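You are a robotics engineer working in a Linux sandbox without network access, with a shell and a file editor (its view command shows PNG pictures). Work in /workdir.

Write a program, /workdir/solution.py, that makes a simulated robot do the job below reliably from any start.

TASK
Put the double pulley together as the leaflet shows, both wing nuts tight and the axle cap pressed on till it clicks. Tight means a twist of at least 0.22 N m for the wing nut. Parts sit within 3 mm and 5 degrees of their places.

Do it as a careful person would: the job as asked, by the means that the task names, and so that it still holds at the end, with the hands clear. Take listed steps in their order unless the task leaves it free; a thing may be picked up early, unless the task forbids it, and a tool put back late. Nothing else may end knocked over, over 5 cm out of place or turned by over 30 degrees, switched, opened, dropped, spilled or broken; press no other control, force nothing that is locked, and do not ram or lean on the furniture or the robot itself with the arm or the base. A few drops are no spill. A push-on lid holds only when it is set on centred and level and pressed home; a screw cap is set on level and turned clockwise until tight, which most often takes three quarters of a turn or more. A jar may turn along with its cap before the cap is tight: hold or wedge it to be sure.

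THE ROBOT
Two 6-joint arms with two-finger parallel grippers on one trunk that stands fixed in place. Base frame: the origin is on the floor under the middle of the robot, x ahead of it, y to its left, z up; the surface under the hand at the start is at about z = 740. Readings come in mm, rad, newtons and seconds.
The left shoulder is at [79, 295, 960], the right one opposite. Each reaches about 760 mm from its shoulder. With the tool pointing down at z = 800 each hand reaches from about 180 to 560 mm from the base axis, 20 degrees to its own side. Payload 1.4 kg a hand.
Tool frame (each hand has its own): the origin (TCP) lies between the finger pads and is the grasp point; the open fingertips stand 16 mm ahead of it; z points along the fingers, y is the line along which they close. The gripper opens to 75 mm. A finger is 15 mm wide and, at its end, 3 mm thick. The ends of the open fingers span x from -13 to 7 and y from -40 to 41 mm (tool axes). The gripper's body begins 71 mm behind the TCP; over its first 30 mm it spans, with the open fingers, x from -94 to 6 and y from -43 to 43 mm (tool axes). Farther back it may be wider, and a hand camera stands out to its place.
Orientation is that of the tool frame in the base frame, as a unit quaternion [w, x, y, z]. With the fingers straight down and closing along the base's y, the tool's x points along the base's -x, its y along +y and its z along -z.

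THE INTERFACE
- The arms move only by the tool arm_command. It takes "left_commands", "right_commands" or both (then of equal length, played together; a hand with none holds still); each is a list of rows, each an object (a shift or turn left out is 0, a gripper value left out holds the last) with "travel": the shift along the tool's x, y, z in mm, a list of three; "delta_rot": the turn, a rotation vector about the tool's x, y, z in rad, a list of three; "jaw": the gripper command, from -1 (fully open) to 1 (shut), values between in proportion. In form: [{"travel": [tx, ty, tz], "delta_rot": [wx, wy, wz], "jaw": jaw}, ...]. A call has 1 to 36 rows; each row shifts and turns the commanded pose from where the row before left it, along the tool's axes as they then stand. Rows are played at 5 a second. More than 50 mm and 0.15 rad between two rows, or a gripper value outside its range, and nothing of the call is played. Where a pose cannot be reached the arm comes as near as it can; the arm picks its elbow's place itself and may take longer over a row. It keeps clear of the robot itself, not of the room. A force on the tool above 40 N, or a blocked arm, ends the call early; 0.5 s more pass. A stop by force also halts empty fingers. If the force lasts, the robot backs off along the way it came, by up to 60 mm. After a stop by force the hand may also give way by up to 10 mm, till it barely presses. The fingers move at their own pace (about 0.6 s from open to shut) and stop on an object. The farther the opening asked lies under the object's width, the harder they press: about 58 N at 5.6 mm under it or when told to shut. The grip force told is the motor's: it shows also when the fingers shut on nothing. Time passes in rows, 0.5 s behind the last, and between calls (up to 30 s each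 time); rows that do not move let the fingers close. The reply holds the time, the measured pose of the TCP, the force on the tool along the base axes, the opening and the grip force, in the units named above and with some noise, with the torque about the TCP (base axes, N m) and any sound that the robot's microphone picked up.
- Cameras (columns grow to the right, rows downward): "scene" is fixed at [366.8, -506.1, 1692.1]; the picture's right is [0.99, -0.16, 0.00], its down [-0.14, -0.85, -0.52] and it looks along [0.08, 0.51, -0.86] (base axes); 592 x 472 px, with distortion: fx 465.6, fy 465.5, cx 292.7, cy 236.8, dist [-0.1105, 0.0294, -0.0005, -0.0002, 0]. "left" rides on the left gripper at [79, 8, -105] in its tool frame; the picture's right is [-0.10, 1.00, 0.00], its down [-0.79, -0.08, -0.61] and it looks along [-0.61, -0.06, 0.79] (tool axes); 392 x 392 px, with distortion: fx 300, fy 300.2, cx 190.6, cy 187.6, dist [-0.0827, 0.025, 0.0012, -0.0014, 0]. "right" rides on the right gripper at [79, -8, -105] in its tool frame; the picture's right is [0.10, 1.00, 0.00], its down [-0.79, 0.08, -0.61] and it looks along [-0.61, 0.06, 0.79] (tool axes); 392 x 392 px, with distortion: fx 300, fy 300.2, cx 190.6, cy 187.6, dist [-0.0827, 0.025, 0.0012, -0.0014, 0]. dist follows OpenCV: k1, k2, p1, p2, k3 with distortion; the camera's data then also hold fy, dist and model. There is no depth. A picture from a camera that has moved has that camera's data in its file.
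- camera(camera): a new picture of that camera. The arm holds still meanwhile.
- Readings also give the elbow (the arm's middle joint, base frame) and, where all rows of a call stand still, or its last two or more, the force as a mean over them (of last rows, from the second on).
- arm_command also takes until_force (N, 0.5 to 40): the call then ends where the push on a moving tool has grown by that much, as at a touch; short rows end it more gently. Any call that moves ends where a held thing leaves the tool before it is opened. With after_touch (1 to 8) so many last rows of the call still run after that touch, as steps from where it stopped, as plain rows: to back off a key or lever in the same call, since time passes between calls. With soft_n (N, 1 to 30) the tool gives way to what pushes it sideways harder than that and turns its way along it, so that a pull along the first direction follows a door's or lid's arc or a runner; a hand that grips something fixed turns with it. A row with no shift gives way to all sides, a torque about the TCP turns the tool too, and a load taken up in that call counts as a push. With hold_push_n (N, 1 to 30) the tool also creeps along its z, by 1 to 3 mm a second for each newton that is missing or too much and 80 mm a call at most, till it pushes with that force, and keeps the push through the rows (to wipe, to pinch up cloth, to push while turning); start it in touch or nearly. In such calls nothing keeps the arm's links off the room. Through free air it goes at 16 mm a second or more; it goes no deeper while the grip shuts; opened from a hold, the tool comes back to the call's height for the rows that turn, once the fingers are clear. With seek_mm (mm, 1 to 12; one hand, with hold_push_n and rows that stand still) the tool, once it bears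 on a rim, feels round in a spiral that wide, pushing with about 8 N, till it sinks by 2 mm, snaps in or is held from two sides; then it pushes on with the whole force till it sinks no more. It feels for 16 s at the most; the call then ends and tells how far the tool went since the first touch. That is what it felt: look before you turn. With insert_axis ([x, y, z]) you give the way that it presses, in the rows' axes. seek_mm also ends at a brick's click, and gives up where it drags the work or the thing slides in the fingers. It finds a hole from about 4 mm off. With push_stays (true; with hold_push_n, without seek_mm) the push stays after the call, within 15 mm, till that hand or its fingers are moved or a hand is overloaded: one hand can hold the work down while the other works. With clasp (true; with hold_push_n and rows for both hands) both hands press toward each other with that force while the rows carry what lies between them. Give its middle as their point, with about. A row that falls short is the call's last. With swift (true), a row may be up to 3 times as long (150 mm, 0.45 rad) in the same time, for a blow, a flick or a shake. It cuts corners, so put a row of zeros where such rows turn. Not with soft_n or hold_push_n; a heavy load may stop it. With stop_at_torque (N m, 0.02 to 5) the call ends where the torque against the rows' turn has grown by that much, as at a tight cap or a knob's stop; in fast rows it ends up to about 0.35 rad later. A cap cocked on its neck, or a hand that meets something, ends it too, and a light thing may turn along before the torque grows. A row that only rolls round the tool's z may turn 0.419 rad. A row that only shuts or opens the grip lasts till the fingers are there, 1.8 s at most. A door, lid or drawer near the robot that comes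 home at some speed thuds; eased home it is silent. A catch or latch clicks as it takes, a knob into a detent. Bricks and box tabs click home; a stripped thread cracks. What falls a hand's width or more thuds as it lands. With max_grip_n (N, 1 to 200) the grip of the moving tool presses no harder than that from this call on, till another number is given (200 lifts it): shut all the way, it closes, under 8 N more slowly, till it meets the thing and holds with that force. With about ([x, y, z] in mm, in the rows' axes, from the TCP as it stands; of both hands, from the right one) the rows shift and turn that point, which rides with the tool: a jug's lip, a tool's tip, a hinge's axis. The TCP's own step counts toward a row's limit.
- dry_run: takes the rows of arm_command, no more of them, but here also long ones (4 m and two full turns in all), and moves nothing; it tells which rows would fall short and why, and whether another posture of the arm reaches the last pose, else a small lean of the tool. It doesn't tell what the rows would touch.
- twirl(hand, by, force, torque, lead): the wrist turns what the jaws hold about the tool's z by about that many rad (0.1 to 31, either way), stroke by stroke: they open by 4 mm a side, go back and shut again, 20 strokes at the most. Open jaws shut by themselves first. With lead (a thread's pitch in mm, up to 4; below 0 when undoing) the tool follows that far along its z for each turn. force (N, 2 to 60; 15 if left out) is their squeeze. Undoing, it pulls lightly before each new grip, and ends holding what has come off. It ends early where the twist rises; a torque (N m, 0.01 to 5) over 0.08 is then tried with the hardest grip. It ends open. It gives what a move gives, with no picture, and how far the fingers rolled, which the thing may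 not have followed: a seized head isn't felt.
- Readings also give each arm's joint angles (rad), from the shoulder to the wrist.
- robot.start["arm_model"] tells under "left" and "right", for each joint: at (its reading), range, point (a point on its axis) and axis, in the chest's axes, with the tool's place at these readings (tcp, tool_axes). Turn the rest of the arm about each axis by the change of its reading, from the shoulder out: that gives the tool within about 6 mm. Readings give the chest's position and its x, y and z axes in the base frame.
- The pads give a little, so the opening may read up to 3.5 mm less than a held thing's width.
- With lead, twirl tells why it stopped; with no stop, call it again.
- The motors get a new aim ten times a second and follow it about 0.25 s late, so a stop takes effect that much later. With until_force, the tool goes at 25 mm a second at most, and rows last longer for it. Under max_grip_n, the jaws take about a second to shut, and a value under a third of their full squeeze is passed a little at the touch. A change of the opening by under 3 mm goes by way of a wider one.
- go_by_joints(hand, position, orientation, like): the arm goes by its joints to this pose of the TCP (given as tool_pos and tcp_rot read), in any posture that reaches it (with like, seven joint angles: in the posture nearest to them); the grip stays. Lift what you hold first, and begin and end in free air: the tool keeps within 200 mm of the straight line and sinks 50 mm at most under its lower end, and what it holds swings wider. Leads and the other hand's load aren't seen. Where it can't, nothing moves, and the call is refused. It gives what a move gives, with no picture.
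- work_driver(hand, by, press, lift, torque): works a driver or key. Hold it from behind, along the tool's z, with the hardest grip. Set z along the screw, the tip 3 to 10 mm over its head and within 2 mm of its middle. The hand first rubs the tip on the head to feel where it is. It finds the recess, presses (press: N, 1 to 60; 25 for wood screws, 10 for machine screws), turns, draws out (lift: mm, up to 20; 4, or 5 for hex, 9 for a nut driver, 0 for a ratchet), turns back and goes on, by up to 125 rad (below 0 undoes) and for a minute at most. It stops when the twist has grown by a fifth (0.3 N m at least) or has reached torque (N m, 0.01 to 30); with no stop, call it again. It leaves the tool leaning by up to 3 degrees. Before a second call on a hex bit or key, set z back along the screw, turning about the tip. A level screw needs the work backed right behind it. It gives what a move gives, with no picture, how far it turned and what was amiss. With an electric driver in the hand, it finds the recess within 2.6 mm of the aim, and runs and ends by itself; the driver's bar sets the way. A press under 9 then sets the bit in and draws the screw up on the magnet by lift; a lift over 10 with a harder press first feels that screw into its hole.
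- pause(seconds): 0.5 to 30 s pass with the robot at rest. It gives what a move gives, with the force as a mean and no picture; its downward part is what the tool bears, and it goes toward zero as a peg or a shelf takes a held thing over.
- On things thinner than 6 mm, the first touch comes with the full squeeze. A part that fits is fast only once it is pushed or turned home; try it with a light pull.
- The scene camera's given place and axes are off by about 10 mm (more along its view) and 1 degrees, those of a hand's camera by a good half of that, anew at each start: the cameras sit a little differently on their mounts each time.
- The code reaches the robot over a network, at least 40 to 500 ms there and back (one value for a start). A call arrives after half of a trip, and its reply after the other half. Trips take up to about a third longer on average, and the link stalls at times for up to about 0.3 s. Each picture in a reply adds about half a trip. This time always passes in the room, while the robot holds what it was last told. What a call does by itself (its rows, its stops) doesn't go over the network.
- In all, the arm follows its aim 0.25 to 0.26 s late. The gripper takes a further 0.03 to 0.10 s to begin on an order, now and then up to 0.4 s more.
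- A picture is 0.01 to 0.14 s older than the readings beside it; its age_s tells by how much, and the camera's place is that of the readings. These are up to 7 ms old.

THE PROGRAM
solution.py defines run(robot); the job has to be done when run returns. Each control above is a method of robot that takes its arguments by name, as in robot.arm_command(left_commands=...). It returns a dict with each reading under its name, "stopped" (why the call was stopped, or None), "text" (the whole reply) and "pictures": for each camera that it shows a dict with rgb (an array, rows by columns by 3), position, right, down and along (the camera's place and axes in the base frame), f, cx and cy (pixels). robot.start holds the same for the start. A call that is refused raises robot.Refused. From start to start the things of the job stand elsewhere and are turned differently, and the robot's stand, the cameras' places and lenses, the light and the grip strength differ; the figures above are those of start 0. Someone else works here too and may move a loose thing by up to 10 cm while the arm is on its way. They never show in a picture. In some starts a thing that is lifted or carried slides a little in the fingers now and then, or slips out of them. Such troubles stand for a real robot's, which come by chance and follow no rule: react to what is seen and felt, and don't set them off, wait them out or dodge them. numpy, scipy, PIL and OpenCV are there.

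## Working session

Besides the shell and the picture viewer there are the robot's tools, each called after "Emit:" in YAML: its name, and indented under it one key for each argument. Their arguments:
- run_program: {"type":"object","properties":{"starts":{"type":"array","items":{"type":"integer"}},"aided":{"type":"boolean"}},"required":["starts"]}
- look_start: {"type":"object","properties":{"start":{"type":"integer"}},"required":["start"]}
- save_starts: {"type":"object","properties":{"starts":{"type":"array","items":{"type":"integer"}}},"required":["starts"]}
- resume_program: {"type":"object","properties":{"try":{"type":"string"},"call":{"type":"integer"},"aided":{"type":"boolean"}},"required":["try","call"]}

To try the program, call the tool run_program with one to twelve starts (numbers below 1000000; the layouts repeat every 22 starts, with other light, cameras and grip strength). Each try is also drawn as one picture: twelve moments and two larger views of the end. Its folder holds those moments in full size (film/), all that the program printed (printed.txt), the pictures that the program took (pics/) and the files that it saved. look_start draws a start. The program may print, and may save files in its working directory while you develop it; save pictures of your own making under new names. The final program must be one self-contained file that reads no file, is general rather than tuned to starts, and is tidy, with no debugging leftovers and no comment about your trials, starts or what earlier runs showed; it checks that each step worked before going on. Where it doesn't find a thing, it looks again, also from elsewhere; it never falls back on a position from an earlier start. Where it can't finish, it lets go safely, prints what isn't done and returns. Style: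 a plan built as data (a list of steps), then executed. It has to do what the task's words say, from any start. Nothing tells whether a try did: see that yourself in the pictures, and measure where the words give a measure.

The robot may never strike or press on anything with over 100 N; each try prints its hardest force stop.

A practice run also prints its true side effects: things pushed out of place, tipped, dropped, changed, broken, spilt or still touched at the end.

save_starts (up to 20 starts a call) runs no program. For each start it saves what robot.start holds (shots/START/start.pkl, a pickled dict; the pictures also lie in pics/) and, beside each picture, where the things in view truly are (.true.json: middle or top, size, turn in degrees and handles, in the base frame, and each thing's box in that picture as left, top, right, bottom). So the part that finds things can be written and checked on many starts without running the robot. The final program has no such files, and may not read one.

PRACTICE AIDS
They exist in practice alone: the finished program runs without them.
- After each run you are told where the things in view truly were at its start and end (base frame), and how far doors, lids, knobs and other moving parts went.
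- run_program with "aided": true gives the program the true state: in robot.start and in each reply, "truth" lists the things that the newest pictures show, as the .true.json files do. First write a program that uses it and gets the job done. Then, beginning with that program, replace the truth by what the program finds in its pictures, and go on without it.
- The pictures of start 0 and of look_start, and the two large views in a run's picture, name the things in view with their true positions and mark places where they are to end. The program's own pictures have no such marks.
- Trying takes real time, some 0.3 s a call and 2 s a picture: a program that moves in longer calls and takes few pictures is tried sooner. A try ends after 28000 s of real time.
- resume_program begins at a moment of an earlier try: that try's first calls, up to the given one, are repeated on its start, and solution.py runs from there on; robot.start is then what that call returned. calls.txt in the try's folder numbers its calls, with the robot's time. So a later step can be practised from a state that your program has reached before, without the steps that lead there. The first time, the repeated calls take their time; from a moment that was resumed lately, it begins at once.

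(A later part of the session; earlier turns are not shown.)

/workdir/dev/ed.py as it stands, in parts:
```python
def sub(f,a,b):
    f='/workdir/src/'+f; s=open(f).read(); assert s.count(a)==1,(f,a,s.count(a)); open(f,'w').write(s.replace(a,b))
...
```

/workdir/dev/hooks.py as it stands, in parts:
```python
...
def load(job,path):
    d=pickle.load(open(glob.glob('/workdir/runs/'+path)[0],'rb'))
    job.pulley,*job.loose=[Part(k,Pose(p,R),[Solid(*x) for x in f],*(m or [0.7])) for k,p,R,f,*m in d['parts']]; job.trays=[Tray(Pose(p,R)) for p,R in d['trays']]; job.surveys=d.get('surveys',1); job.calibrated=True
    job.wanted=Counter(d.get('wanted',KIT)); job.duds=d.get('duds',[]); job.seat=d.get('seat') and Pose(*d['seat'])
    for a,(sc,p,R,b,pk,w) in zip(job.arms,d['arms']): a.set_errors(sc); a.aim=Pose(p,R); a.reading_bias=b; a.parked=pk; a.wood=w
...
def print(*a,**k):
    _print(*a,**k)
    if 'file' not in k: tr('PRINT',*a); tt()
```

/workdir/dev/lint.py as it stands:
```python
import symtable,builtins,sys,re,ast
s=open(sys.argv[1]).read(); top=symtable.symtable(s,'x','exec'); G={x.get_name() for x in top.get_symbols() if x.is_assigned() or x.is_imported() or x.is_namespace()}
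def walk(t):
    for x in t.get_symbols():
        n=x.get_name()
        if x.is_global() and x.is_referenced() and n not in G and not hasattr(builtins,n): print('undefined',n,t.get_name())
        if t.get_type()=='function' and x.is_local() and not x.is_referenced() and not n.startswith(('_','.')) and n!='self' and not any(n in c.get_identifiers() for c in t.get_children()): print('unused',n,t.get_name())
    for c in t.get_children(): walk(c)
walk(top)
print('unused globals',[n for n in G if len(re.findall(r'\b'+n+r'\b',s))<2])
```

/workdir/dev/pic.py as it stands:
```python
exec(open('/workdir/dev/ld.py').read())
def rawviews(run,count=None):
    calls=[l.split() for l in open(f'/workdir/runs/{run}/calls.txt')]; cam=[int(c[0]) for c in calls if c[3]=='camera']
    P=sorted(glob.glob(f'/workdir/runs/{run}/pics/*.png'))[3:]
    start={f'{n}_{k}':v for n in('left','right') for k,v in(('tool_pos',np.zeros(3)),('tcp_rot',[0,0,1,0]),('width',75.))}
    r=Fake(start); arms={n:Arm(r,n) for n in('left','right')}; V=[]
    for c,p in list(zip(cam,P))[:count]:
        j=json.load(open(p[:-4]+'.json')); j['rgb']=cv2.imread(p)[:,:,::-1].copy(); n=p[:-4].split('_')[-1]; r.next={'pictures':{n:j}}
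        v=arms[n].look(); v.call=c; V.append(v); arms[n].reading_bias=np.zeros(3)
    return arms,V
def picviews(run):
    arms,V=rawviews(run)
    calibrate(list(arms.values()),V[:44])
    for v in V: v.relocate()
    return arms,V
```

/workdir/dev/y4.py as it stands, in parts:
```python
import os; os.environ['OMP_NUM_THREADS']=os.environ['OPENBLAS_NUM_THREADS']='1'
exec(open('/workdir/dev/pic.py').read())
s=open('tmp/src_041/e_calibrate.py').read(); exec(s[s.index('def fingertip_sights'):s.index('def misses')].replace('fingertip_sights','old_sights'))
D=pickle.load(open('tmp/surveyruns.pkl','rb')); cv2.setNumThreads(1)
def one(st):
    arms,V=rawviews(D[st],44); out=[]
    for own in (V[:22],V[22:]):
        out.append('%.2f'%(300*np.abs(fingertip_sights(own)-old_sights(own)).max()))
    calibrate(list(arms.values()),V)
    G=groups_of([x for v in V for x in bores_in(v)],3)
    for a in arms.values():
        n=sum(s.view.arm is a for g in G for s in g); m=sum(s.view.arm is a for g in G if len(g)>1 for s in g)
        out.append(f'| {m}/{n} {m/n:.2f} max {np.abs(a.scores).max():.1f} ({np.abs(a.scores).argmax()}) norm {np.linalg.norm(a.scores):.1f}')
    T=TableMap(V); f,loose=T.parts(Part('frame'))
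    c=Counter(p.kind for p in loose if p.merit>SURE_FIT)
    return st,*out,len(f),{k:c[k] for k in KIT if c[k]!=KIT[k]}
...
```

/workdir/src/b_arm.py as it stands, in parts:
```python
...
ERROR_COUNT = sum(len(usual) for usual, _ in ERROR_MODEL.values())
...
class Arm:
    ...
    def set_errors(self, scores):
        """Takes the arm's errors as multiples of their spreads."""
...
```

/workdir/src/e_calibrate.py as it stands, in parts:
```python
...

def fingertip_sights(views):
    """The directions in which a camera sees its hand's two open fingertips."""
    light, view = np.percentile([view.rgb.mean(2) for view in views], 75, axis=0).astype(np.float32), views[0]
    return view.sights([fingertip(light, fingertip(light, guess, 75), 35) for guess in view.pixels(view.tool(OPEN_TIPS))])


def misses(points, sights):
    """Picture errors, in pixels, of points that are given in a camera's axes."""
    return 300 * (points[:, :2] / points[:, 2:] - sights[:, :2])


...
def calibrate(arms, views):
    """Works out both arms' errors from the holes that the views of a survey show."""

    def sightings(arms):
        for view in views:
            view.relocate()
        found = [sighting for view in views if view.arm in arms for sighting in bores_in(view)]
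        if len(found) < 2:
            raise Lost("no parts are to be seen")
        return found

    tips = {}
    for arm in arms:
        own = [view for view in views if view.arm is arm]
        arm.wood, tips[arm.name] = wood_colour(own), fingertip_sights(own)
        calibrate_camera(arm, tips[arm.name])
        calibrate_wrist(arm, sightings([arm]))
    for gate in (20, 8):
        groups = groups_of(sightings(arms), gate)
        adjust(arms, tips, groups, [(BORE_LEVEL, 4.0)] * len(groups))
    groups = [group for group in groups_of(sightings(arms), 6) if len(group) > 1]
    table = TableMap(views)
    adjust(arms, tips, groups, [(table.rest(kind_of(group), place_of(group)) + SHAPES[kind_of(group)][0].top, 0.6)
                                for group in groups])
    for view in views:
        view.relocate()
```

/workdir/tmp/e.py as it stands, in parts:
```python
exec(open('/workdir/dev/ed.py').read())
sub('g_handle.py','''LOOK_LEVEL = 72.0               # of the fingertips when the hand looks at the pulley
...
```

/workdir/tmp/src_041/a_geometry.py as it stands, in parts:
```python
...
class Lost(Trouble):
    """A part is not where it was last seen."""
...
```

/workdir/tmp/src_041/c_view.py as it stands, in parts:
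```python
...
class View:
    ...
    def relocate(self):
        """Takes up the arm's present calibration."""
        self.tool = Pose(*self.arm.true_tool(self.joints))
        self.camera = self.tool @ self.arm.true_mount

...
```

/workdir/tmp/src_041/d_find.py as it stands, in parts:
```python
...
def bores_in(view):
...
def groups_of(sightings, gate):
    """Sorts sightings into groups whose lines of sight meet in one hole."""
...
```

```bash
cd /workdir; python - <<'EOF'
exec(open('dev/ed.py').read())
sub('e_calibrate.py',"""                                for group in groups])
    for view in views:
        view.relocate()
""","""                                for group in groups])
    groups = groups_of(sightings(arms), 3)
    if min(np.mean([len(group) > 1 for group in groups for s in group if s.view.arm is arm] or [0]) for arm in arms) < 0.65:
        for arm in arms:
            arm.set_errors(np.zeros(ERROR_COUNT))
        raise Lost("the views of the table do not agree")
""")
sub('e_calibrate.py','''"""Works out both arms' errors from the holes that the views of a survey show."""''','''"""Works out both arms' errors from the holes that the views of a survey show, and checks that the views then agree."""''')
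EOF
cat > dev/y5.py <<'EOF'
import os; os.environ['OMP_NUM_THREADS']=os.environ['OPENBLAS_NUM_THREADS']='1'
exec(open('/workdir/dev/pic.py').read())
s=open('tmp/src_041/e_calibrate.py').read(); exec(s[s.index('def fingertip_sights'):s.index('def misses')].replace('fingertip_sights','old_sights'))
D=pickle.load(open('tmp/surveyruns.pkl','rb')); cv2.setNumThreads(1); new_sights=fingertip_sights
def tips(st):
    arms,V=rawviews(D[st],44)
    return st,[round(300*np.abs(fingertip_sights(own)-old_sights(own)).max(),2) for own in (V[:22],V[22:])]
def one(st):
    global fingertip_sights
    fingertip_sights=old_sights if st<0 else new_sights
    arms,V=rawviews(D[abs(st)],44); out=[]
    try: calibrate(list(arms.values()),V)
    except Trouble as t: return st,t
    G=groups_of([x for v in V for x in bores_in(v)],3)
    for a in arms.values():
        n=sum(s.view.arm is a for g in G for s in g); m=sum(s.view.arm is a for g in G if len(g)>1 for s in g)
        out.append(f'| {m}/{n} {m/n:.2f} max {np.abs(a.scores).max():.1f} ({np.abs(a.scores).argmax()})')
    return st,*out
from multiprocessing import Pool
with Pool(2) as P:
    print([(s,d) for s,d in P.map(tips,[s for s in sorted(D) if s>68]) if max(d)>0.3],flush=True)
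    for r in P.imap(one,[-98,105,108,86,101,69]): print(*r,flush=True)
EOF
time timeout 570 python dev/y5.py
```

```text
[(98, [np.float64(49.52), np.float64(0.25)])]
-98 the views of the table do not agree
105 | 36/36 1.00 max 3.7 (17) | 32/32 1.00 max 1.3 (16)
108 | 27/27 1.00 max 2.0 (5) | 35/35 1.00 max 1.4 (17)
86 | 27/27 1.00 max 2.3 (17) | 36/36 1.00 max 1.4 (17)
101 | 27/28 0.96 max 1.3 (15) | 37/37 1.00 max 1.2 (20)
69 | 25/26 0.96 max 2.0 (17) | 36/37 0.97 max 2.4 (17)
real	2m28.789s
user	4m12.694s
sys	0m30.423s
```

```bash
cd /workdir; python - <<'EOF'
import glob,cv2,numpy as np
for run,starts in (('041',range(98,110)),('037',range(86,98))):
    ims=[]
    for s in starts:
        p=sorted(glob.glob(f'runs/{run}_start{s}/pics/*.png'),key=lambda f:int(f.split('/')[-1].split('_')[0]))[-1]
        im=cv2.imread(p); im=(255*(im/255.)**0.75).astype(np.uint8); cv2.putText(im,str(s),(5,22),0,0.8,(0,255,255),2); ims.append(im[:300])
    cv2.imwrite(f'tmp/end{run}.png',np.vstack([np.hstack(ims[i:i+4]) for i in range(0,12,4)]))
EOF
```

```text
(no output)
```

View /workdir/tmp/end041.png

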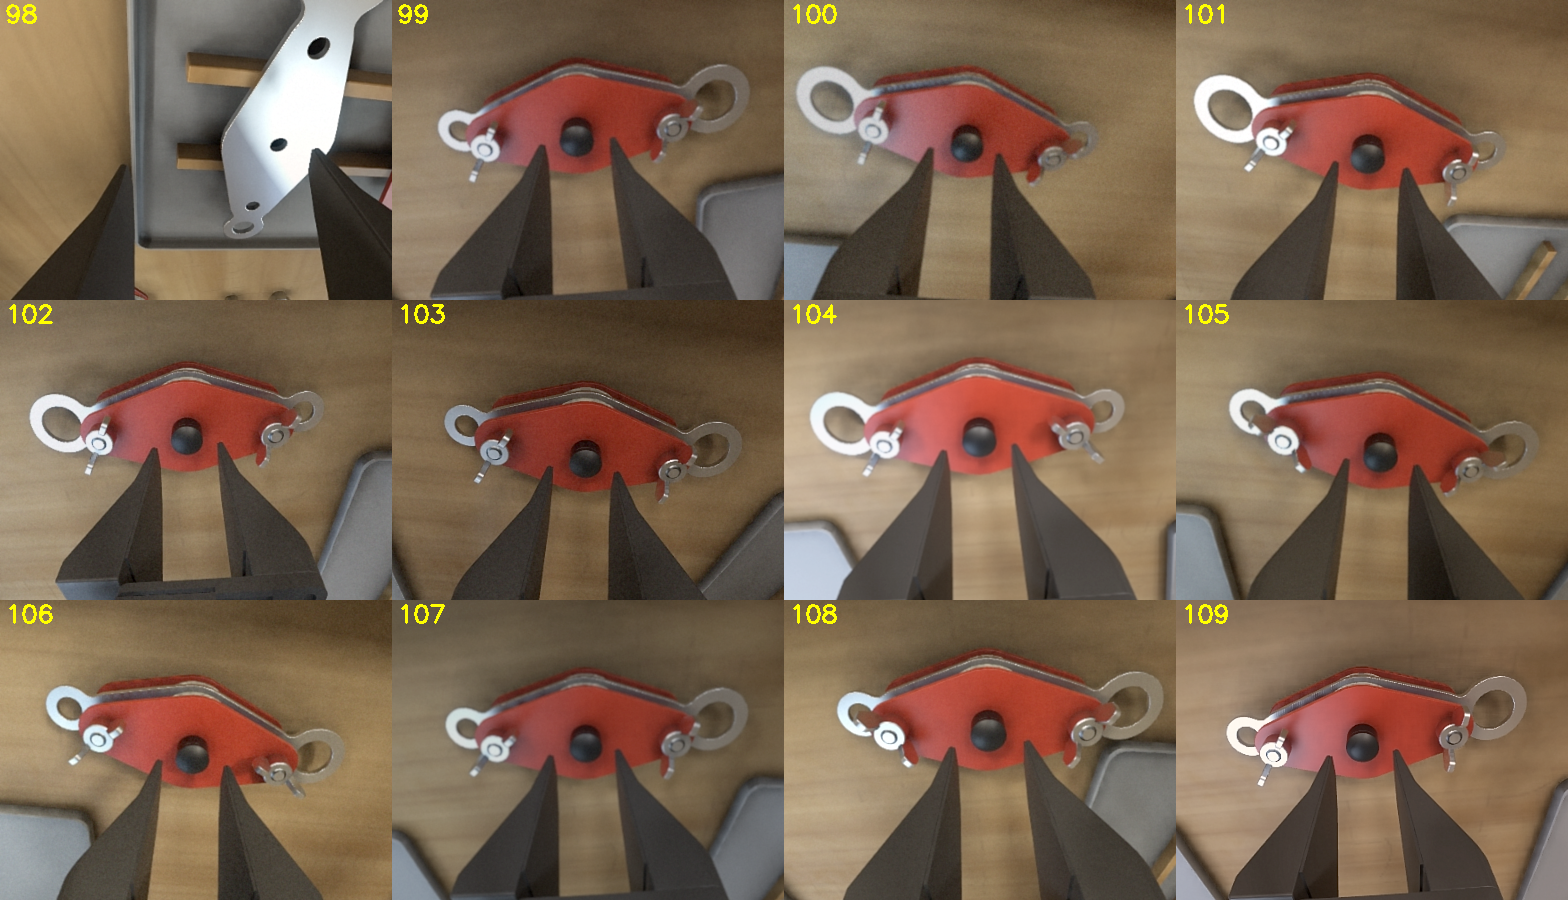

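View /workdir/tmp/end037.png

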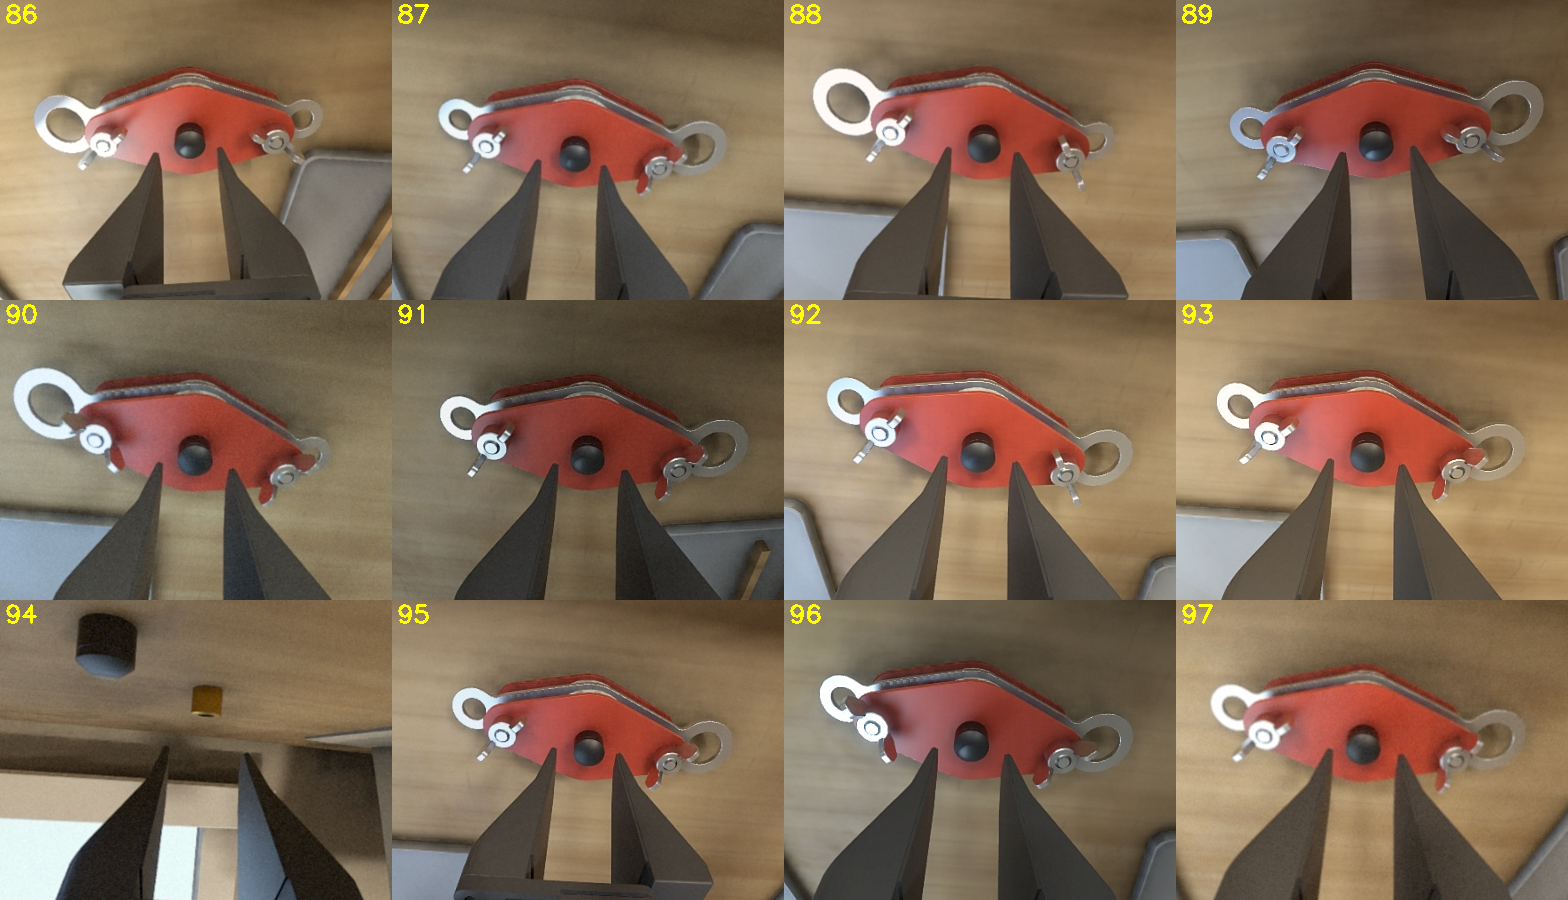

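```bash
cd /workdir; python - <<'EOF'
import glob,cv2,numpy as np
P=sorted(glob.glob('runs/041_start101/pics/*.png'),key=lambda f:int(f.split('/')[-1].split('_')[0]))[3:]
side=[p.split('_')[-1][0] for p in P]; s=''.join(side); print(s)
i=s.index('l'*22+'r'*22,44); ims=[]
for p in P[i-8:i]+P[i+44:i+48]:
    im=cv2.imread(p); im=(255*(im/255.)**0.75).astype(np.uint8); cv2.putText(im,p.split('/')[-1][:-4],(5,22),0,0.8,(0,255,255),2); ims.append(im[:300])
cv2.imwrite('tmp/m.png',np.vstack([np.hstack(ims[i:i+4]) for i in range(0,12,4)]))
EOF
```

```text
llllllllllllllllllllllrrrrrrrrrrrrrrrrrrrrrrrrrrrrrrrrrrrrrrrlllrrrrrrrrrrrrrrrrrrlllrrrrrrrrrrllllllllllllllllllllllrrrrrrrrrrrrrrrrrrrrrrrrrrrrrrrlllrrrrrr
```

View /workdir/tmp/m.png

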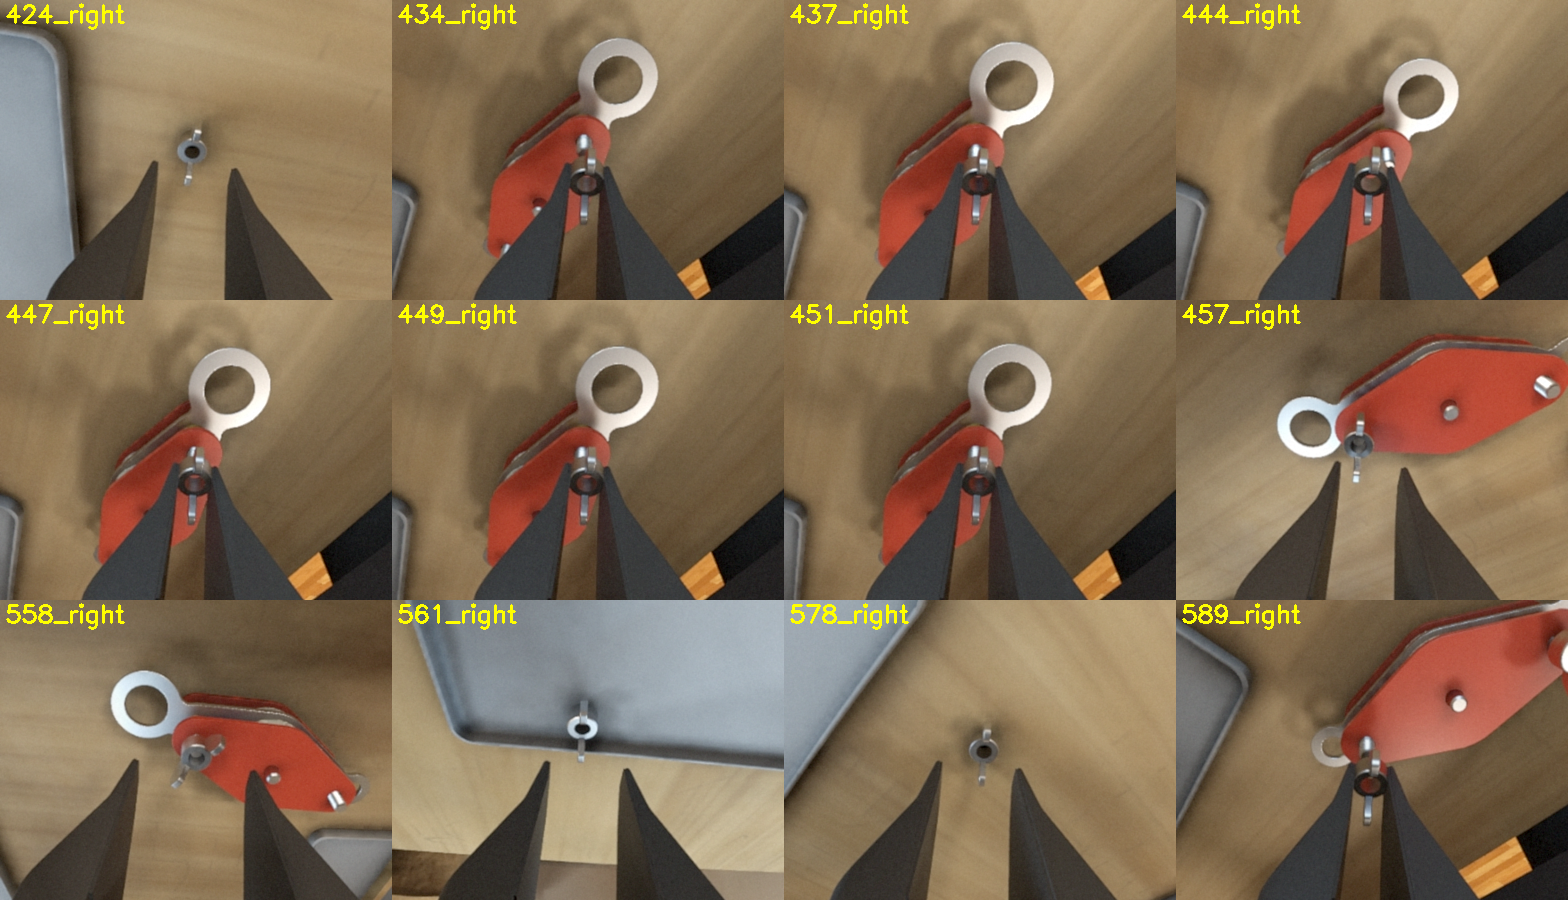

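```bash
cd /workdir; cat src/*.py > solution.py; python dev/lint.py solution.py | grep -v unused; python -m py_compile solution.py; md5sum solution.py; mkdir -p tmp/src_042; cp src/*.py tmp/src_042/; diff tmp/final_041/solution.py solution.py
```

```text
f9472a210c27449a0979ec6af06f67e8  solution.py
937a938,947
> def fingertip(light, guess, half):
>     """The end of the dark finger that reaches up into a window of a picture."""
>     left, top = (guess - half).astype(int).clip(0)
>     patch = cv2.resize(light[top:top + 2 * half + 15, left:left + 2 * half], None, fx=4, fy=4, interpolation=cv2.INTER_CUBIC)
>     labels, _ = ndimage.label(patch <= (np.percentile(patch, 3) + np.median(patch[:60])) / 2)
>     rows, columns = np.nonzero(labels == np.bincount(labels[-1], labels[-1] > 0).argmax())
>     end = rows[12]
>     return np.array([left + (columns[rows < end + 8].mean() - 1.5) / 4, top + (end - 1.5) / 4])
> 
> 
940,949c950,951
<     light = np.percentile([view.rgb.mean(2) for view in views], 75, axis=0).astype(np.float32)
<     view, found = views[0], []
<     for guess in view.pixels(view.tool(OPEN_TIPS)):
<         left, top = (guess - [35, 40]).astype(int)
<         patch = cv2.resize(light[top:top + 95, left:left + 70], None, fx=4, fy=4, interpolation=cv2.INTER_CUBIC)
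<         labels, _ = ndimage.label(patch < (np.percentile(patch, 5) + np.median(patch[:60])) / 2)
<         rows, columns = np.nonzero(labels == np.bincount(labels[-1][labels[-1] > 0]).argmax())
<         end = rows[12]
<         found.append([left + (columns[rows < end + 8].mean() - 1.5) / 4, top + (end - 1.5) / 4])
<     return view.sights(found)
---
>     light, view = np.percentile([view.rgb.mean(2) for view in views], 75, axis=0).astype(np.float32), views[0]
>     return view.sights([fingertip(light, fingertip(light, guess, 75), 35) for guess in view.pixels(view.tool(OPEN_TIPS))])
1022c1024
<     """Works out both arms' errors from the holes that the views of a survey show."""
---
>     """Works out both arms' errors from the holes that the views of a survey show, and checks that the views then agree."""
1045,1046c1047,1051
<     for view in views:
<         view.relocate()
---
>     groups = groups_of(sightings(arms), 3)
>     if min(np.mean([len(group) > 1 for group in groups for s in group if s.view.arm is arm] or [0]) for arm in arms) < 0.65:
>         for arm in arms:
>             arm.set_errors(np.zeros(ERROR_COUNT))
>         raise Lost("the views of the table do not agree")
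```

Emit:
run_program:
  starts: [98,110,111,112,113,114,115,116,117,118,119,120]
  aided: false

```text
start 98: the program ran to its end; ended at 1656 s after 804 calls; force stops 0; side effects: none; picture: runs/042_start98/film.png
truly, at the start (base frame, mm): pulley frame middle [613.0, -49.0, 766.0], turned 54.0 degrees; pulley wheel middle [350.0, -198.0, 746.0], turned -4.0 degrees; cheek plate middle [561.0, 195.0, 760.0], turned -104.0 degrees; eye plate middle [460.0, 222.0, 760.0], turned -104.0 degrees; brass spacer middle [704.0, -475.0, 747.0], turned 147.0 degrees; brass spacer middle [406.0, -312.0, 751.0], turned 68.0 degrees; pulley wheel middle [446.0, -186.0, 746.0], turned 16.0 degrees; brass spacer middle [563.0, -177.0, 747.0], turned 157.0 degrees; brass spacer middle [627.0, -182.0, 747.0], turned -86.0 degrees; wing nut middle [489.0, -46.0, 750.0], turned 148.0 degrees; wing nut middle [431.0, -40.0, 750.0], turned 113.0 degrees; axle cap middle [411.0, -529.0, 747.0], turned -48.0 degrees; plate tray middle [512.0, 203.0, 749.0], turned -104.0 degrees; wheel tray middle [518.0, -347.0, 747.0], turned -90.0 degrees
truly, at the end (base frame, mm): pulley frame middle [305.0, 5.0, 766.0], turned 88.0 degrees; cheek plate middle [305.0, 5.0, 778.0], turned 89.0 degrees; eye plate middle [306.0, 13.0, 760.0], turned -91.0 degrees; pulley wheel middle [305.0, 5.0, 768.0], turned -54.0 degrees; wing nut middle [304.0, -45.0, 790.0], turned 74.0 degrees; wing nut middle [307.0, 55.0, 790.0], turned -4.0 degrees; axle cap middle [305.0, 5.0, 788.0], turned -20.0 degrees; wheel tray middle [518.0, -347.0, 747.0], turned -90.0 degrees; plate tray middle [512.0, 203.0, 749.0], turned -104.0 degrees
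Trying to put an upper spacer on the second post: a part has slipped out of the fingers.
Trying to start a wing nut on the second post: the wing nut is not on its post.
The pulley is put together, its wing nuts are tight and its cap has clicked.

start 110: the program ran to its end; ended at 1270 s after 648 calls; force stops 0; side effects: none; picture: runs/042_start110/film.png
truly, at the start (base frame, mm): pulley frame middle [412.0, 30.0, 766.0], turned -177.0 degrees; pulley wheel middle [523.0, -76.0, 750.0], turned 42.0 degrees; cheek plate middle [552.0, 434.0, 760.0], turned -102.0 degrees; eye plate middle [450.0, 457.0, 760.0], turned -102.0 degrees; brass spacer middle [403.0, -255.0, 751.0], turned 84.0 degrees; brass spacer middle [536.0, 76.0, 747.0], turned -2.0 degrees; pulley wheel middle [436.0, -58.0, 750.0], turned -102.0 degrees; brass spacer middle [727.0, -213.0, 747.0], turned 64.0 degrees; brass spacer middle [429.0, -331.0, 747.0], turned -45.0 degrees; wing nut middle [522.0, 9.0, 750.0], turned -27.0 degrees; wing nut middle [420.0, -130.0, 754.0], turned -161.0 degrees; axle cap middle [585.0, 237.0, 747.0], turned -179.0 degrees; plate tray middle [503.0, 441.0, 749.0], turned -102.0 degrees; wheel tray middle [518.0, -147.0, 747.0], turned -90.0 degrees
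truly, at the end (base frame, mm): pulley frame middle [301.0, 0.0, 766.0], turned 90.0 degrees; pulley wheel middle [301.0, -1.0, 768.0], turned 115.0 degrees; cheek plate middle [301.0, -1.0, 778.0], turned 90.0 degrees; eye plate middle [301.0, -8.0, 760.0], turned 91.0 degrees; wing nut middle [301.0, 50.0, 790.0], turned -138.0 degrees; wing nut middle [301.0, -50.0, 790.0], turned 148.0 degrees; axle cap middle [301.0, 0.0, 788.0], turned -80.0 degrees; plate tray middle [503.0, 441.0, 749.0], turned -102.0 degrees
The pulley is put together, its wing nuts are tight and its cap has clicked.

start 111: the program ran to its end; ended at 1325 s after 595 calls; force stops 0; side effects: none; picture: runs/042_start111/film.png
truly, at the start (base frame, mm): pulley frame middle [430.0, 90.0, 766.0], turned -16.0 degrees; pulley wheel middle [360.0, -68.0, 746.0], turned 76.0 degrees; cheek plate middle [566.0, 341.0, 760.0], turned -69.0 degrees; eye plate middle [467.0, 305.0, 760.0], turned -69.0 degrees; brass spacer middle [426.0, -8.0, 747.0], turned -149.0 degrees; brass spacer middle [526.0, -82.0, 747.0], turned 0.0 degrees; pulley wheel middle [468.0, -173.0, 750.0], turned 87.0 degrees; brass spacer middle [419.0, -83.0, 747.0], turned 114.0 degrees; brass spacer middle [404.0, -260.0, 751.0], turned -174.0 degrees; wing nut middle [632.0, -41.0, 750.0], turned -44.0 degrees; wing nut middle [507.0, -399.0, 750.0], turned 8.0 degrees; axle cap middle [570.0, -182.0, 751.0], turned -141.0 degrees; plate tray middle [521.0, 320.0, 749.0], turned -69.0 degrees; wheel tray middle [518.0, -247.0, 747.0], turned -90.0 degrees
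truly, at the end (base frame, mm): pulley frame middle [301.0, 2.0, 766.0], turned -95.0 degrees; cheek plate middle [302.0, 2.0, 778.0], turned -95.0 degrees; eye plate middle [302.0, 9.0, 760.0], turned -94.0 degrees; pulley wheel middle [301.0, 2.0, 768.0], turned 11.0 degrees; wing nut middle [297.0, -48.0, 790.0], turned -137.0 degrees; wing nut middle [305.0, 51.0, 790.0], turned -34.0 degrees; axle cap middle [301.0, 2.0, 789.0], turned -76.0 degrees; plate tray middle [521.0, 320.0, 749.0], turned -69.0 degrees; wheel tray middle [520.0, -243.0, 747.0], turned -91.0 degrees; blue tray middle [413.0, 833.0, 755.0], turned -90.0 degrees
The pulley is put together, its wing nuts are tight and its cap has clicked.

start 112: the program ran to its end; ended at 1512 s after 750 calls; force stops 0; side effects: none; picture: runs/042_start112/film.png
truly, at the start (base frame, mm): pulley frame middle [390.0, 189.0, 766.0], turned -81.0 degrees; pulley wheel middle [436.0, -231.0, 750.0], turned -12.0 degrees; cheek plate middle [539.0, 439.0, 760.0], turned -92.0 degrees; eye plate middle [434.0, 444.0, 760.0], turned -92.0 degrees; brass spacer middle [621.0, -337.0, 747.0], turned -112.0 degrees; brass spacer middle [333.0, -159.0, 747.0], turned 28.0 degrees; pulley wheel middle [475.0, -356.0, 746.0], turned 119.0 degrees; brass spacer middle [629.0, 41.0, 747.0], turned -95.0 degrees; brass spacer middle [522.0, 61.0, 747.0], turned -158.0 degrees; wing nut middle [671.0, -72.0, 750.0], turned -108.0 degrees; wing nut middle [608.0, 105.0, 750.0], turned -118.0 degrees; axle cap middle [559.0, -188.0, 751.0], turned 16.0 degrees; plate tray middle [489.0, 436.0, 749.0], turned -92.0 degrees; wheel tray middle [518.0, -147.0, 747.0], turned -90.0 degrees
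truly, at the end (base frame, mm): pulley frame middle [309.0, 0.0, 766.0], turned -93.0 degrees; cheek plate middle [309.0, 0.0, 778.0], turned -93.0 degrees; eye plate middle [309.0, -7.0, 760.0], turned 88.0 degrees; pulley wheel middle [309.0, 0.0, 768.0], turned 127.0 degrees; wing nut middle [311.0, 50.0, 790.0], turned 145.0 degrees; wing nut middle [307.0, -50.0, 790.0], turned 43.0 degrees; axle cap middle [309.0, 1.0, 789.0], turned 94.0 degrees; plate tray middle [489.0, 436.0, 749.0], turned -92.0 degrees
Trying to put a lower spacer on the second post: the spacer is not where it was.
The pulley is put together, its wing nuts are tight and its cap has clicked.

start 113: the program ran to its end; ended at 1253 s after 661 calls; force stops 0; side effects: none; picture: runs/042_start113/film.png
truly, at the start (base frame, mm): pulley frame middle [449.0, -83.0, 766.0], turned -1.0 degrees; pulley wheel middle [585.0, -316.0, 750.0], turned -71.0 degrees; cheek plate middle [538.0, 224.0, 760.0], turned -79.0 degrees; eye plate middle [435.0, 205.0, 760.0], turned -79.0 degrees; brass spacer middle [565.0, -512.0, 747.0], turned 127.0 degrees; brass spacer middle [678.0, -333.0, 747.0], turned -179.0 degrees; pulley wheel middle [577.0, -412.0, 750.0], turned 154.0 degrees; brass spacer middle [462.0, -250.0, 751.0], turned -96.0 degrees; brass spacer middle [373.0, -184.0, 747.0], turned -9.0 degrees; wing nut middle [665.0, 1.0, 750.0], turned 60.0 degrees; wing nut middle [518.0, -169.0, 750.0], turned 116.0 degrees; axle cap middle [616.0, -510.0, 747.0], turned 4.0 degrees; plate tray middle [490.0, 210.0, 749.0], turned -79.0 degrees; wheel tray middle [516.0, -342.0, 747.0], turned -89.0 degrees
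truly, at the end (base frame, mm): pulley frame middle [301.0, 4.0, 766.0], turned 87.0 degrees; pulley wheel middle [301.0, 4.0, 750.0], turned 136.0 degrees; cheek plate middle [301.0, 4.0, 778.0], turned -92.0 degrees; eye plate middle [301.0, 11.0, 760.0], turned -92.0 degrees; pulley wheel middle [301.0, 4.0, 768.0], turned -99.0 degrees; wing nut middle [298.0, -46.0, 790.0], turned -47.0 degrees; wing nut middle [303.0, 54.0, 790.0], turned 152.0 degrees; axle cap middle [301.0, 4.0, 789.0], turned 22.0 degrees; blue tray middle [413.0, 733.0, 755.0], turned -90.0 degrees; wheel tray middle [522.0, -344.0, 747.0], turned -89.0 degrees; plate tray middle [490.0, 210.0, 749.0], turned -79.0 degrees
The pulley is put together, its wing nuts are tight and its cap has clicked.

start 114: the program ran to its end; ended at 1288 s after 703 calls; force stops 0; side effects: none; picture: runs/042_start114/film.png
truly, at the start (base frame, mm): pulley frame middle [425.0, 100.0, 766.0], turned 36.0 degrees; pulley wheel middle [409.0, -417.0, 746.0], turned -164.0 degrees; cheek plate middle [573.0, 341.0, 760.0], turned -77.0 degrees; eye plate middle [471.0, 319.0, 760.0], turned -77.0 degrees; brass spacer middle [299.0, -282.0, 747.0], turned 57.0 degrees; brass spacer middle [561.0, -13.0, 747.0], turned -53.0 degrees; pulley wheel middle [592.0, -265.0, 750.0], turned 165.0 degrees; brass spacer middle [485.0, -7.0, 747.0], turned 20.0 degrees; brass spacer middle [555.0, -156.0, 751.0], turned -10.0 degrees; wing nut middle [519.0, -95.0, 750.0], turned 58.0 degrees; wing nut middle [629.0, -9.0, 750.0], turned -64.0 degrees; axle cap middle [400.0, -155.0, 751.0], turned -104.0 degrees; plate tray middle [525.0, 326.0, 749.0], turned -77.0 degrees;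 wheel tray middle [518.0, -247.0, 747.0], turned -90.0 degrees
truly, at the end (base frame, mm): pulley frame middle [299.0, 3.0, 766.0], turned 81.0 degrees; pulley wheel middle [299.0, 3.0, 768.0], turned -152.0 degrees; cheek plate middle [299.0, 2.0, 778.0], turned -99.0 degrees; eye plate middle [300.0, 10.0, 760.0], turned -98.0 degrees; pulley wheel middle [299.0, 3.0, 750.0], turned -103.0 degrees; wing nut middle [292.0, -47.0, 790.0], turned -38.0 degrees; wing nut middle [307.0, 52.0, 790.0], turned 141.0 degrees; axle cap middle [299.0, 3.0, 788.0], turned -107.0 degrees; plate tray middle [526.0, 326.0, 749.0], turned -77.0 degrees; wheel tray middle [518.0, -248.0, 747.0], turned -90.0 degrees
Trying to put the lower wheel on the axle: the wheel is not where it was.
The pulley is put together, its wing nuts are tight and its cap has clicked.

start 115: the program ran to its end; ended at 1285 s after 719 calls; force stops 0; side effects: none; picture: runs/042_start115/film.png
truly, at the start (base frame, mm): pulley frame middle [357.0, 177.0, 766.0], turned -5.0 degrees; pulley wheel middle [643.0, 194.0, 746.0], turned -97.0 degrees; cheek plate middle [535.0, 404.0, 760.0], turned -78.0 degrees; eye plate middle [432.0, 383.0, 760.0], turned -78.0 degrees; brass spacer middle [539.0, -246.0, 751.0], turned 13.0 degrees; brass spacer middle [645.0, 8.0, 747.0], turned 102.0 degrees; pulley wheel middle [481.0, 73.0, 746.0], turned 120.0 degrees; brass spacer middle [678.0, -139.0, 747.0], turned -64.0 degrees; brass spacer middle [235.0, -158.0, 747.0], turned -31.0 degrees; wing nut middle [334.0, 14.0, 750.0], turned 49.0 degrees; wing nut middle [465.0, -160.0, 754.0], turned 106.0 degrees; axle cap middle [525.0, -316.0, 747.0], turned -52.0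 degrees; plate tray middle [487.0, 389.0, 749.0], turned -78.0 degrees; wheel tray middle [518.0, -147.0, 747.0], turned -90.0 degrees
truly, at the end (base frame, mm): pulley frame middle [306.0, 0.0, 766.0], turned -93.0 degrees; pulley wheel middle [306.0, 0.0, 768.0], turned -89.0 degrees; cheek plate middle [306.0, 0.0, 778.0], turned -93.0 degrees; eye plate middle [306.0, 7.0, 760.0], turned -93.0 degrees; wing nut middle [309.0, 50.0, 790.0], turned -15.0 degrees; wing nut middle [303.0, -50.0, 790.0], turned 127.0 degrees; axle cap middle [306.0, 0.0, 788.0], turned -56.0 degrees; plate tray middle [487.0, 389.0, 749.0], turned -78.0 degrees
Trying to start a wing nut on the second post: the wing nut is not where it was.
The pulley is put together, its wing nuts are tight and its cap has clicked.

start 116: the program ran to its end; ended at 1359 s after 745 calls; force stops 0; side effects: none; picture: runs/042_start116/film.png
truly, at the start (base frame, mm): pulley frame middle [529.0, 136.0, 766.0], turned -19.0 degrees; pulley wheel middle [586.0, -205.0, 750.0], turned 91.0 degrees; cheek plate middle [558.0, 383.0, 760.0], turned -92.0 degrees; eye plate middle [453.0, 388.0, 760.0], turned -92.0 degrees; brass spacer middle [649.0, 27.0, 747.0], turned -43.0 degrees; brass spacer middle [640.0, 73.0, 747.0], turned 71.0 degrees; pulley wheel middle [410.0, 33.0, 746.0], turned 35.0 degrees; brass spacer middle [482.0, -407.0, 747.0], turned -122.0 degrees; brass spacer middle [684.0, -167.0, 747.0], turned 0.0 degrees; wing nut middle [359.0, 212.0, 750.0], turned -170.0 degrees; wing nut middle [441.0, -60.0, 750.0], turned -175.0 degrees; axle cap middle [696.0, -256.0, 747.0], turned 81.0 degrees; plate tray middle [508.0, 381.0, 749.0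], turned -92.0 degrees; wheel tray middle [498.0, -215.0, 747.0], turned -87.0 degrees
truly, at the end (base frame, mm): pulley frame middle [298.0, 0.0, 766.0], turned -91.0 degrees; pulley wheel middle [298.0, 0.0, 768.0], turned 79.0 degrees; cheek plate middle [298.0, 0.0, 778.0], turned 89.0 degrees; eye plate middle [298.0, 7.0, 760.0], turned -90.0 degrees; pulley wheel middle [298.0, 0.0, 750.0], turned 42.0 degrees; wing nut middle [299.0, 50.0, 790.0], turned 43.0 degrees; wing nut middle [297.0, -50.0, 790.0], turned 156.0 degrees; axle cap middle [298.0, 0.0, 788.0], turned 102.0 degrees; plate tray middle [508.0, 381.0, 749.0], turned -92.0 degrees; wheel tray middle [498.0, -215.0, 747.0], turned -87.0 degrees
Trying to put the lower wheel on the axle: the wheel is not where it was.
The pulley is put together, its wing nuts are tight and its cap has clicked.

start 117: the program ran to its end; ended at 1267 s after 671 calls; force stops 0; side effects: none; picture: runs/042_start117/film.png
truly, at the start (base frame, mm): pulley frame middle [417.0, 60.0, 766.0], turned 143.0 degrees; pulley wheel middle [642.0, 130.0, 746.0], turned 177.0 degrees; cheek plate middle [591.0, 380.0, 760.0], turned -91.0 degrees; eye plate middle [486.0, 383.0, 760.0], turned -91.0 degrees; brass spacer middle [430.0, -91.0, 747.0], turned -18.0 degrees; brass spacer middle [556.0, -300.0, 751.0], turned -63.0 degrees; pulley wheel middle [638.0, -247.0, 750.0], turned 180.0 degrees; brass spacer middle [590.0, -365.0, 747.0], turned 84.0 degrees; brass spacer middle [523.0, -184.0, 751.0], turned 112.0 degrees; wing nut middle [653.0, -389.0, 750.0], turned 112.0 degrees; axle cap middle [297.0, -114.0, 747.0], turned 160.0 degrees
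truly, at the end (base frame, mm): pulley frame middle [298.0, 0.0, 766.0], turned 89.0 degrees; pulley wheel middle [298.0, 0.0, 750.0], turned 87.0 degrees; cheek plate middle [298.0, 0.0, 778.0], turned -91.0 degrees; eye plate middle [298.0, 7.0, 760.0], turned -91.0 degrees; pulley wheel middle [297.0, 0.0, 768.0], turned 168.0 degrees; wing nut middle [299.0, 50.0, 790.0], turned -26.0 degrees; wing nut middle [297.0, -50.0, 790.0], turned 136.0 degrees; axle cap middle [298.0, 0.0, 788.0], turned 119.0 degrees; plate tray middle [541.0, 376.0, 749.0], turned -91.0 degrees
The pulley is put together, its wing nuts are tight and its cap has clicked.

start 118: the program ran to its end; ended at 1336 s after 621 calls; force stops 0; side effects: none; picture: runs/042_start118/film.png
truly, at the start (base frame, mm): pulley frame middle [417.0, 67.0, 766.0], turned 76.0 degrees; pulley wheel middle [344.0, -113.0, 746.0], turned 167.0 degrees; cheek plate middle [548.0, 334.0, 760.0], turned -76.0 degrees; eye plate middle [446.0, 309.0, 760.0], turned -76.0 degrees; brass spacer middle [502.0, 3.0, 747.0], turned 69.0 degrees; brass spacer middle [510.0, -81.0, 747.0], turned -130.0 degrees; pulley wheel middle [617.0, -347.0, 750.0], turned 134.0 degrees; brass spacer middle [328.0, 20.0, 747.0], turned 29.0 degrees; brass spacer middle [512.0, -243.0, 751.0], turned -40.0 degrees; wing nut middle [518.0, 60.0, 750.0], turned 168.0 degrees; wing nut middle [332.0, -240.0, 750.0], turned -115.0 degrees; axle cap middle [429.0, -327.0, 751.0], turned -128.0 degrees; plate tray middle [501.0, 317.0, 749.0], turned -76.0 degrees; wheel tray middle [537.0, -286.0, 747.0], turned -82.0 degrees
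truly, at the end (base frame, mm): pulley frame middle [309.0, -1.0, 766.0], turned 87.0 degrees; cheek plate middle [309.0, -1.0, 778.0], turned 87.0 degrees; eye plate middle [309.0, 7.0, 760.0], turned -92.0 degrees; brass spacer middle [307.0, -51.0, 769.0], turned -72.0 degrees; wing nut middle [307.0, -51.0, 790.0], turned 34.0 degrees; wing nut middle [312.0, 49.0, 790.0], turned 149.0 degrees; axle cap middle [309.0, -1.0, 788.0], turned -140.0 degrees; plate tray middle [501.0, 317.0, 749.0], turned -76.0 degrees; wheel tray middle [537.0, -286.0, 747.0], turned -82.0 degrees
The pulley is put together, its wing nuts are tight and its cap has clicked.

start 119: the program ran to its end; ended at 1150 s after 623 calls; force stops 0; side effects: none; picture: runs/042_start119/film.png
truly, at the start (base frame, mm): pulley frame middle [611.0, 23.0, 766.0], turned -172.0 degrees; pulley wheel middle [476.0, -112.0, 746.0], turned -108.0 degrees; cheek plate middle [542.0, 289.0, 760.0], turned -96.0 degrees; eye plate middle [438.0, 301.0, 760.0], turned -96.0 degrees; brass spacer middle [574.0, -61.0, 747.0], turned -165.0 degrees; brass spacer middle [638.0, -89.0, 747.0], turned 83.0 degrees; pulley wheel middle [285.0, -292.0, 746.0], turned -5.0 degrees; brass spacer middle [488.0, -426.0, 747.0], turned 7.0 degrees; brass spacer middle [469.0, 21.0, 747.0], turned -141.0 degrees; wing nut middle [258.0, -227.0, 750.0], turned 5.0 degrees; wing nut middle [623.0, -230.0, 754.0], turned -121.0 degrees; axle cap middle [399.0, -277.0, 752.0], turned -22.0 degrees; wheel tray middle [518.0, -297.0, 747.0], turned -90.0 degrees; plate tray middle [492.0, 290.0, 749.0], turned -96.0 degrees
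truly, at the end (base frame, mm): pulley frame middle [300.0, -1.0, 766.0], turned 88.0 degrees; cheek plate middle [299.0, -1.0, 778.0], turned -92.0 degrees; eye plate middle [300.0, 7.0, 760.0], turned -92.0 degrees; wing nut middle [301.0, 49.0, 790.0], turned -16.0 degrees; wing nut middle [298.0, -51.0, 790.0], turned 127.0 degrees; plate tray middle [492.0, 290.0, 749.0], turned -96.0 degrees; wheel tray middle [517.0, -297.0, 747.0], turned -90.0 degrees
The pulley is put together, its wing nuts are tight and its cap has clicked.

start 120: the program ran to its end; ended at 1641 s after 968 calls; force stops 1, the hardest at 40 N; side effects: none; picture: runs/042_start120/film.png
truly, at the start (base frame, mm): pulley frame middle [613.0, -49.0, 766.0], turned 54.0 degrees; pulley wheel middle [350.0, -198.0, 746.0], turned -4.0 degrees; cheek plate middle [561.0, 195.0, 760.0], turned -104.0 degrees; eye plate middle [460.0, 222.0, 760.0], turned -104.0 degrees; brass spacer middle [704.0, -475.0, 747.0], turned 147.0 degrees; brass spacer middle [406.0, -312.0, 751.0], turned 68.0 degrees; pulley wheel middle [446.0, -186.0, 746.0], turned 16.0 degrees; brass spacer middle [563.0, -177.0, 747.0], turned 157.0 degrees; brass spacer middle [627.0, -182.0, 747.0], turned -86.0 degrees; wing nut middle [489.0, -46.0, 750.0], turned 148.0 degrees; wing nut middle [431.0, -40.0, 750.0], turned 113.0 degrees; axle cap middle [411.0, -529.0, 747.0], turned -48.0 degrees; plate tray middle [512.0, 203.0, 749.0], turned -104.0 degrees; wheel tray middle [518.0, -347.0, 747.0], turned -90.0 degrees
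truly, at the end (base frame, mm): pulley frame middle [473.0, -135.0, 766.0], turned 23.0 degrees; cheek plate middle [473.0, -135.0, 778.0], turned 23.0 degrees; eye plate middle [467.0, -138.0, 760.0], turned 23.0 degrees; wing nut middle [427.0, -154.0, 797.0], turned 179.0 degrees; wing nut middle [519.0, -116.0, 797.0], turned -87.0 degrees; axle cap middle [411.0, -529.0, 747.0], turned -48.0 degrees; blue tray middle [413.0, 733.0, 755.0], turned -90.0 degrees; wheel tray middle [518.0, -347.0, 747.0], turned -90.0 degrees; plate tray middle [512.0, 203.0, 749.0], turned -104.0 degrees
Trying to start a wing nut on the second post: the frame is not where it was.
While freeing the hands: the right arm was stopped in row 1 (right hand): the force on the tool passed its limit at 40 N (the readings are from after the stop); the commanded pose is now the measured one.
Trying to tighten the first wing nut: the left arm refused a move: row 1 steps farther than a row can; nothing moved.
Trying to tighten the first wing nut: the left arm refused a move: row 1 steps farther than a row can; nothing moved.
Trying to tighten the first wing nut: the left arm refused a move: row 1 steps farther than a row can; nothing moved.
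Trying to tighten the first wing nut: the left arm refused a move: row 1 steps farther than a row can; nothing moved.
Trying to tighten the first wing nut: the left arm refused a move: row 1 steps farther than a row can; nothing moved.
Not done: tighten the first wing nut; tighten the second wing nut; set the cap on the axle; press the cap till it clicks.
```

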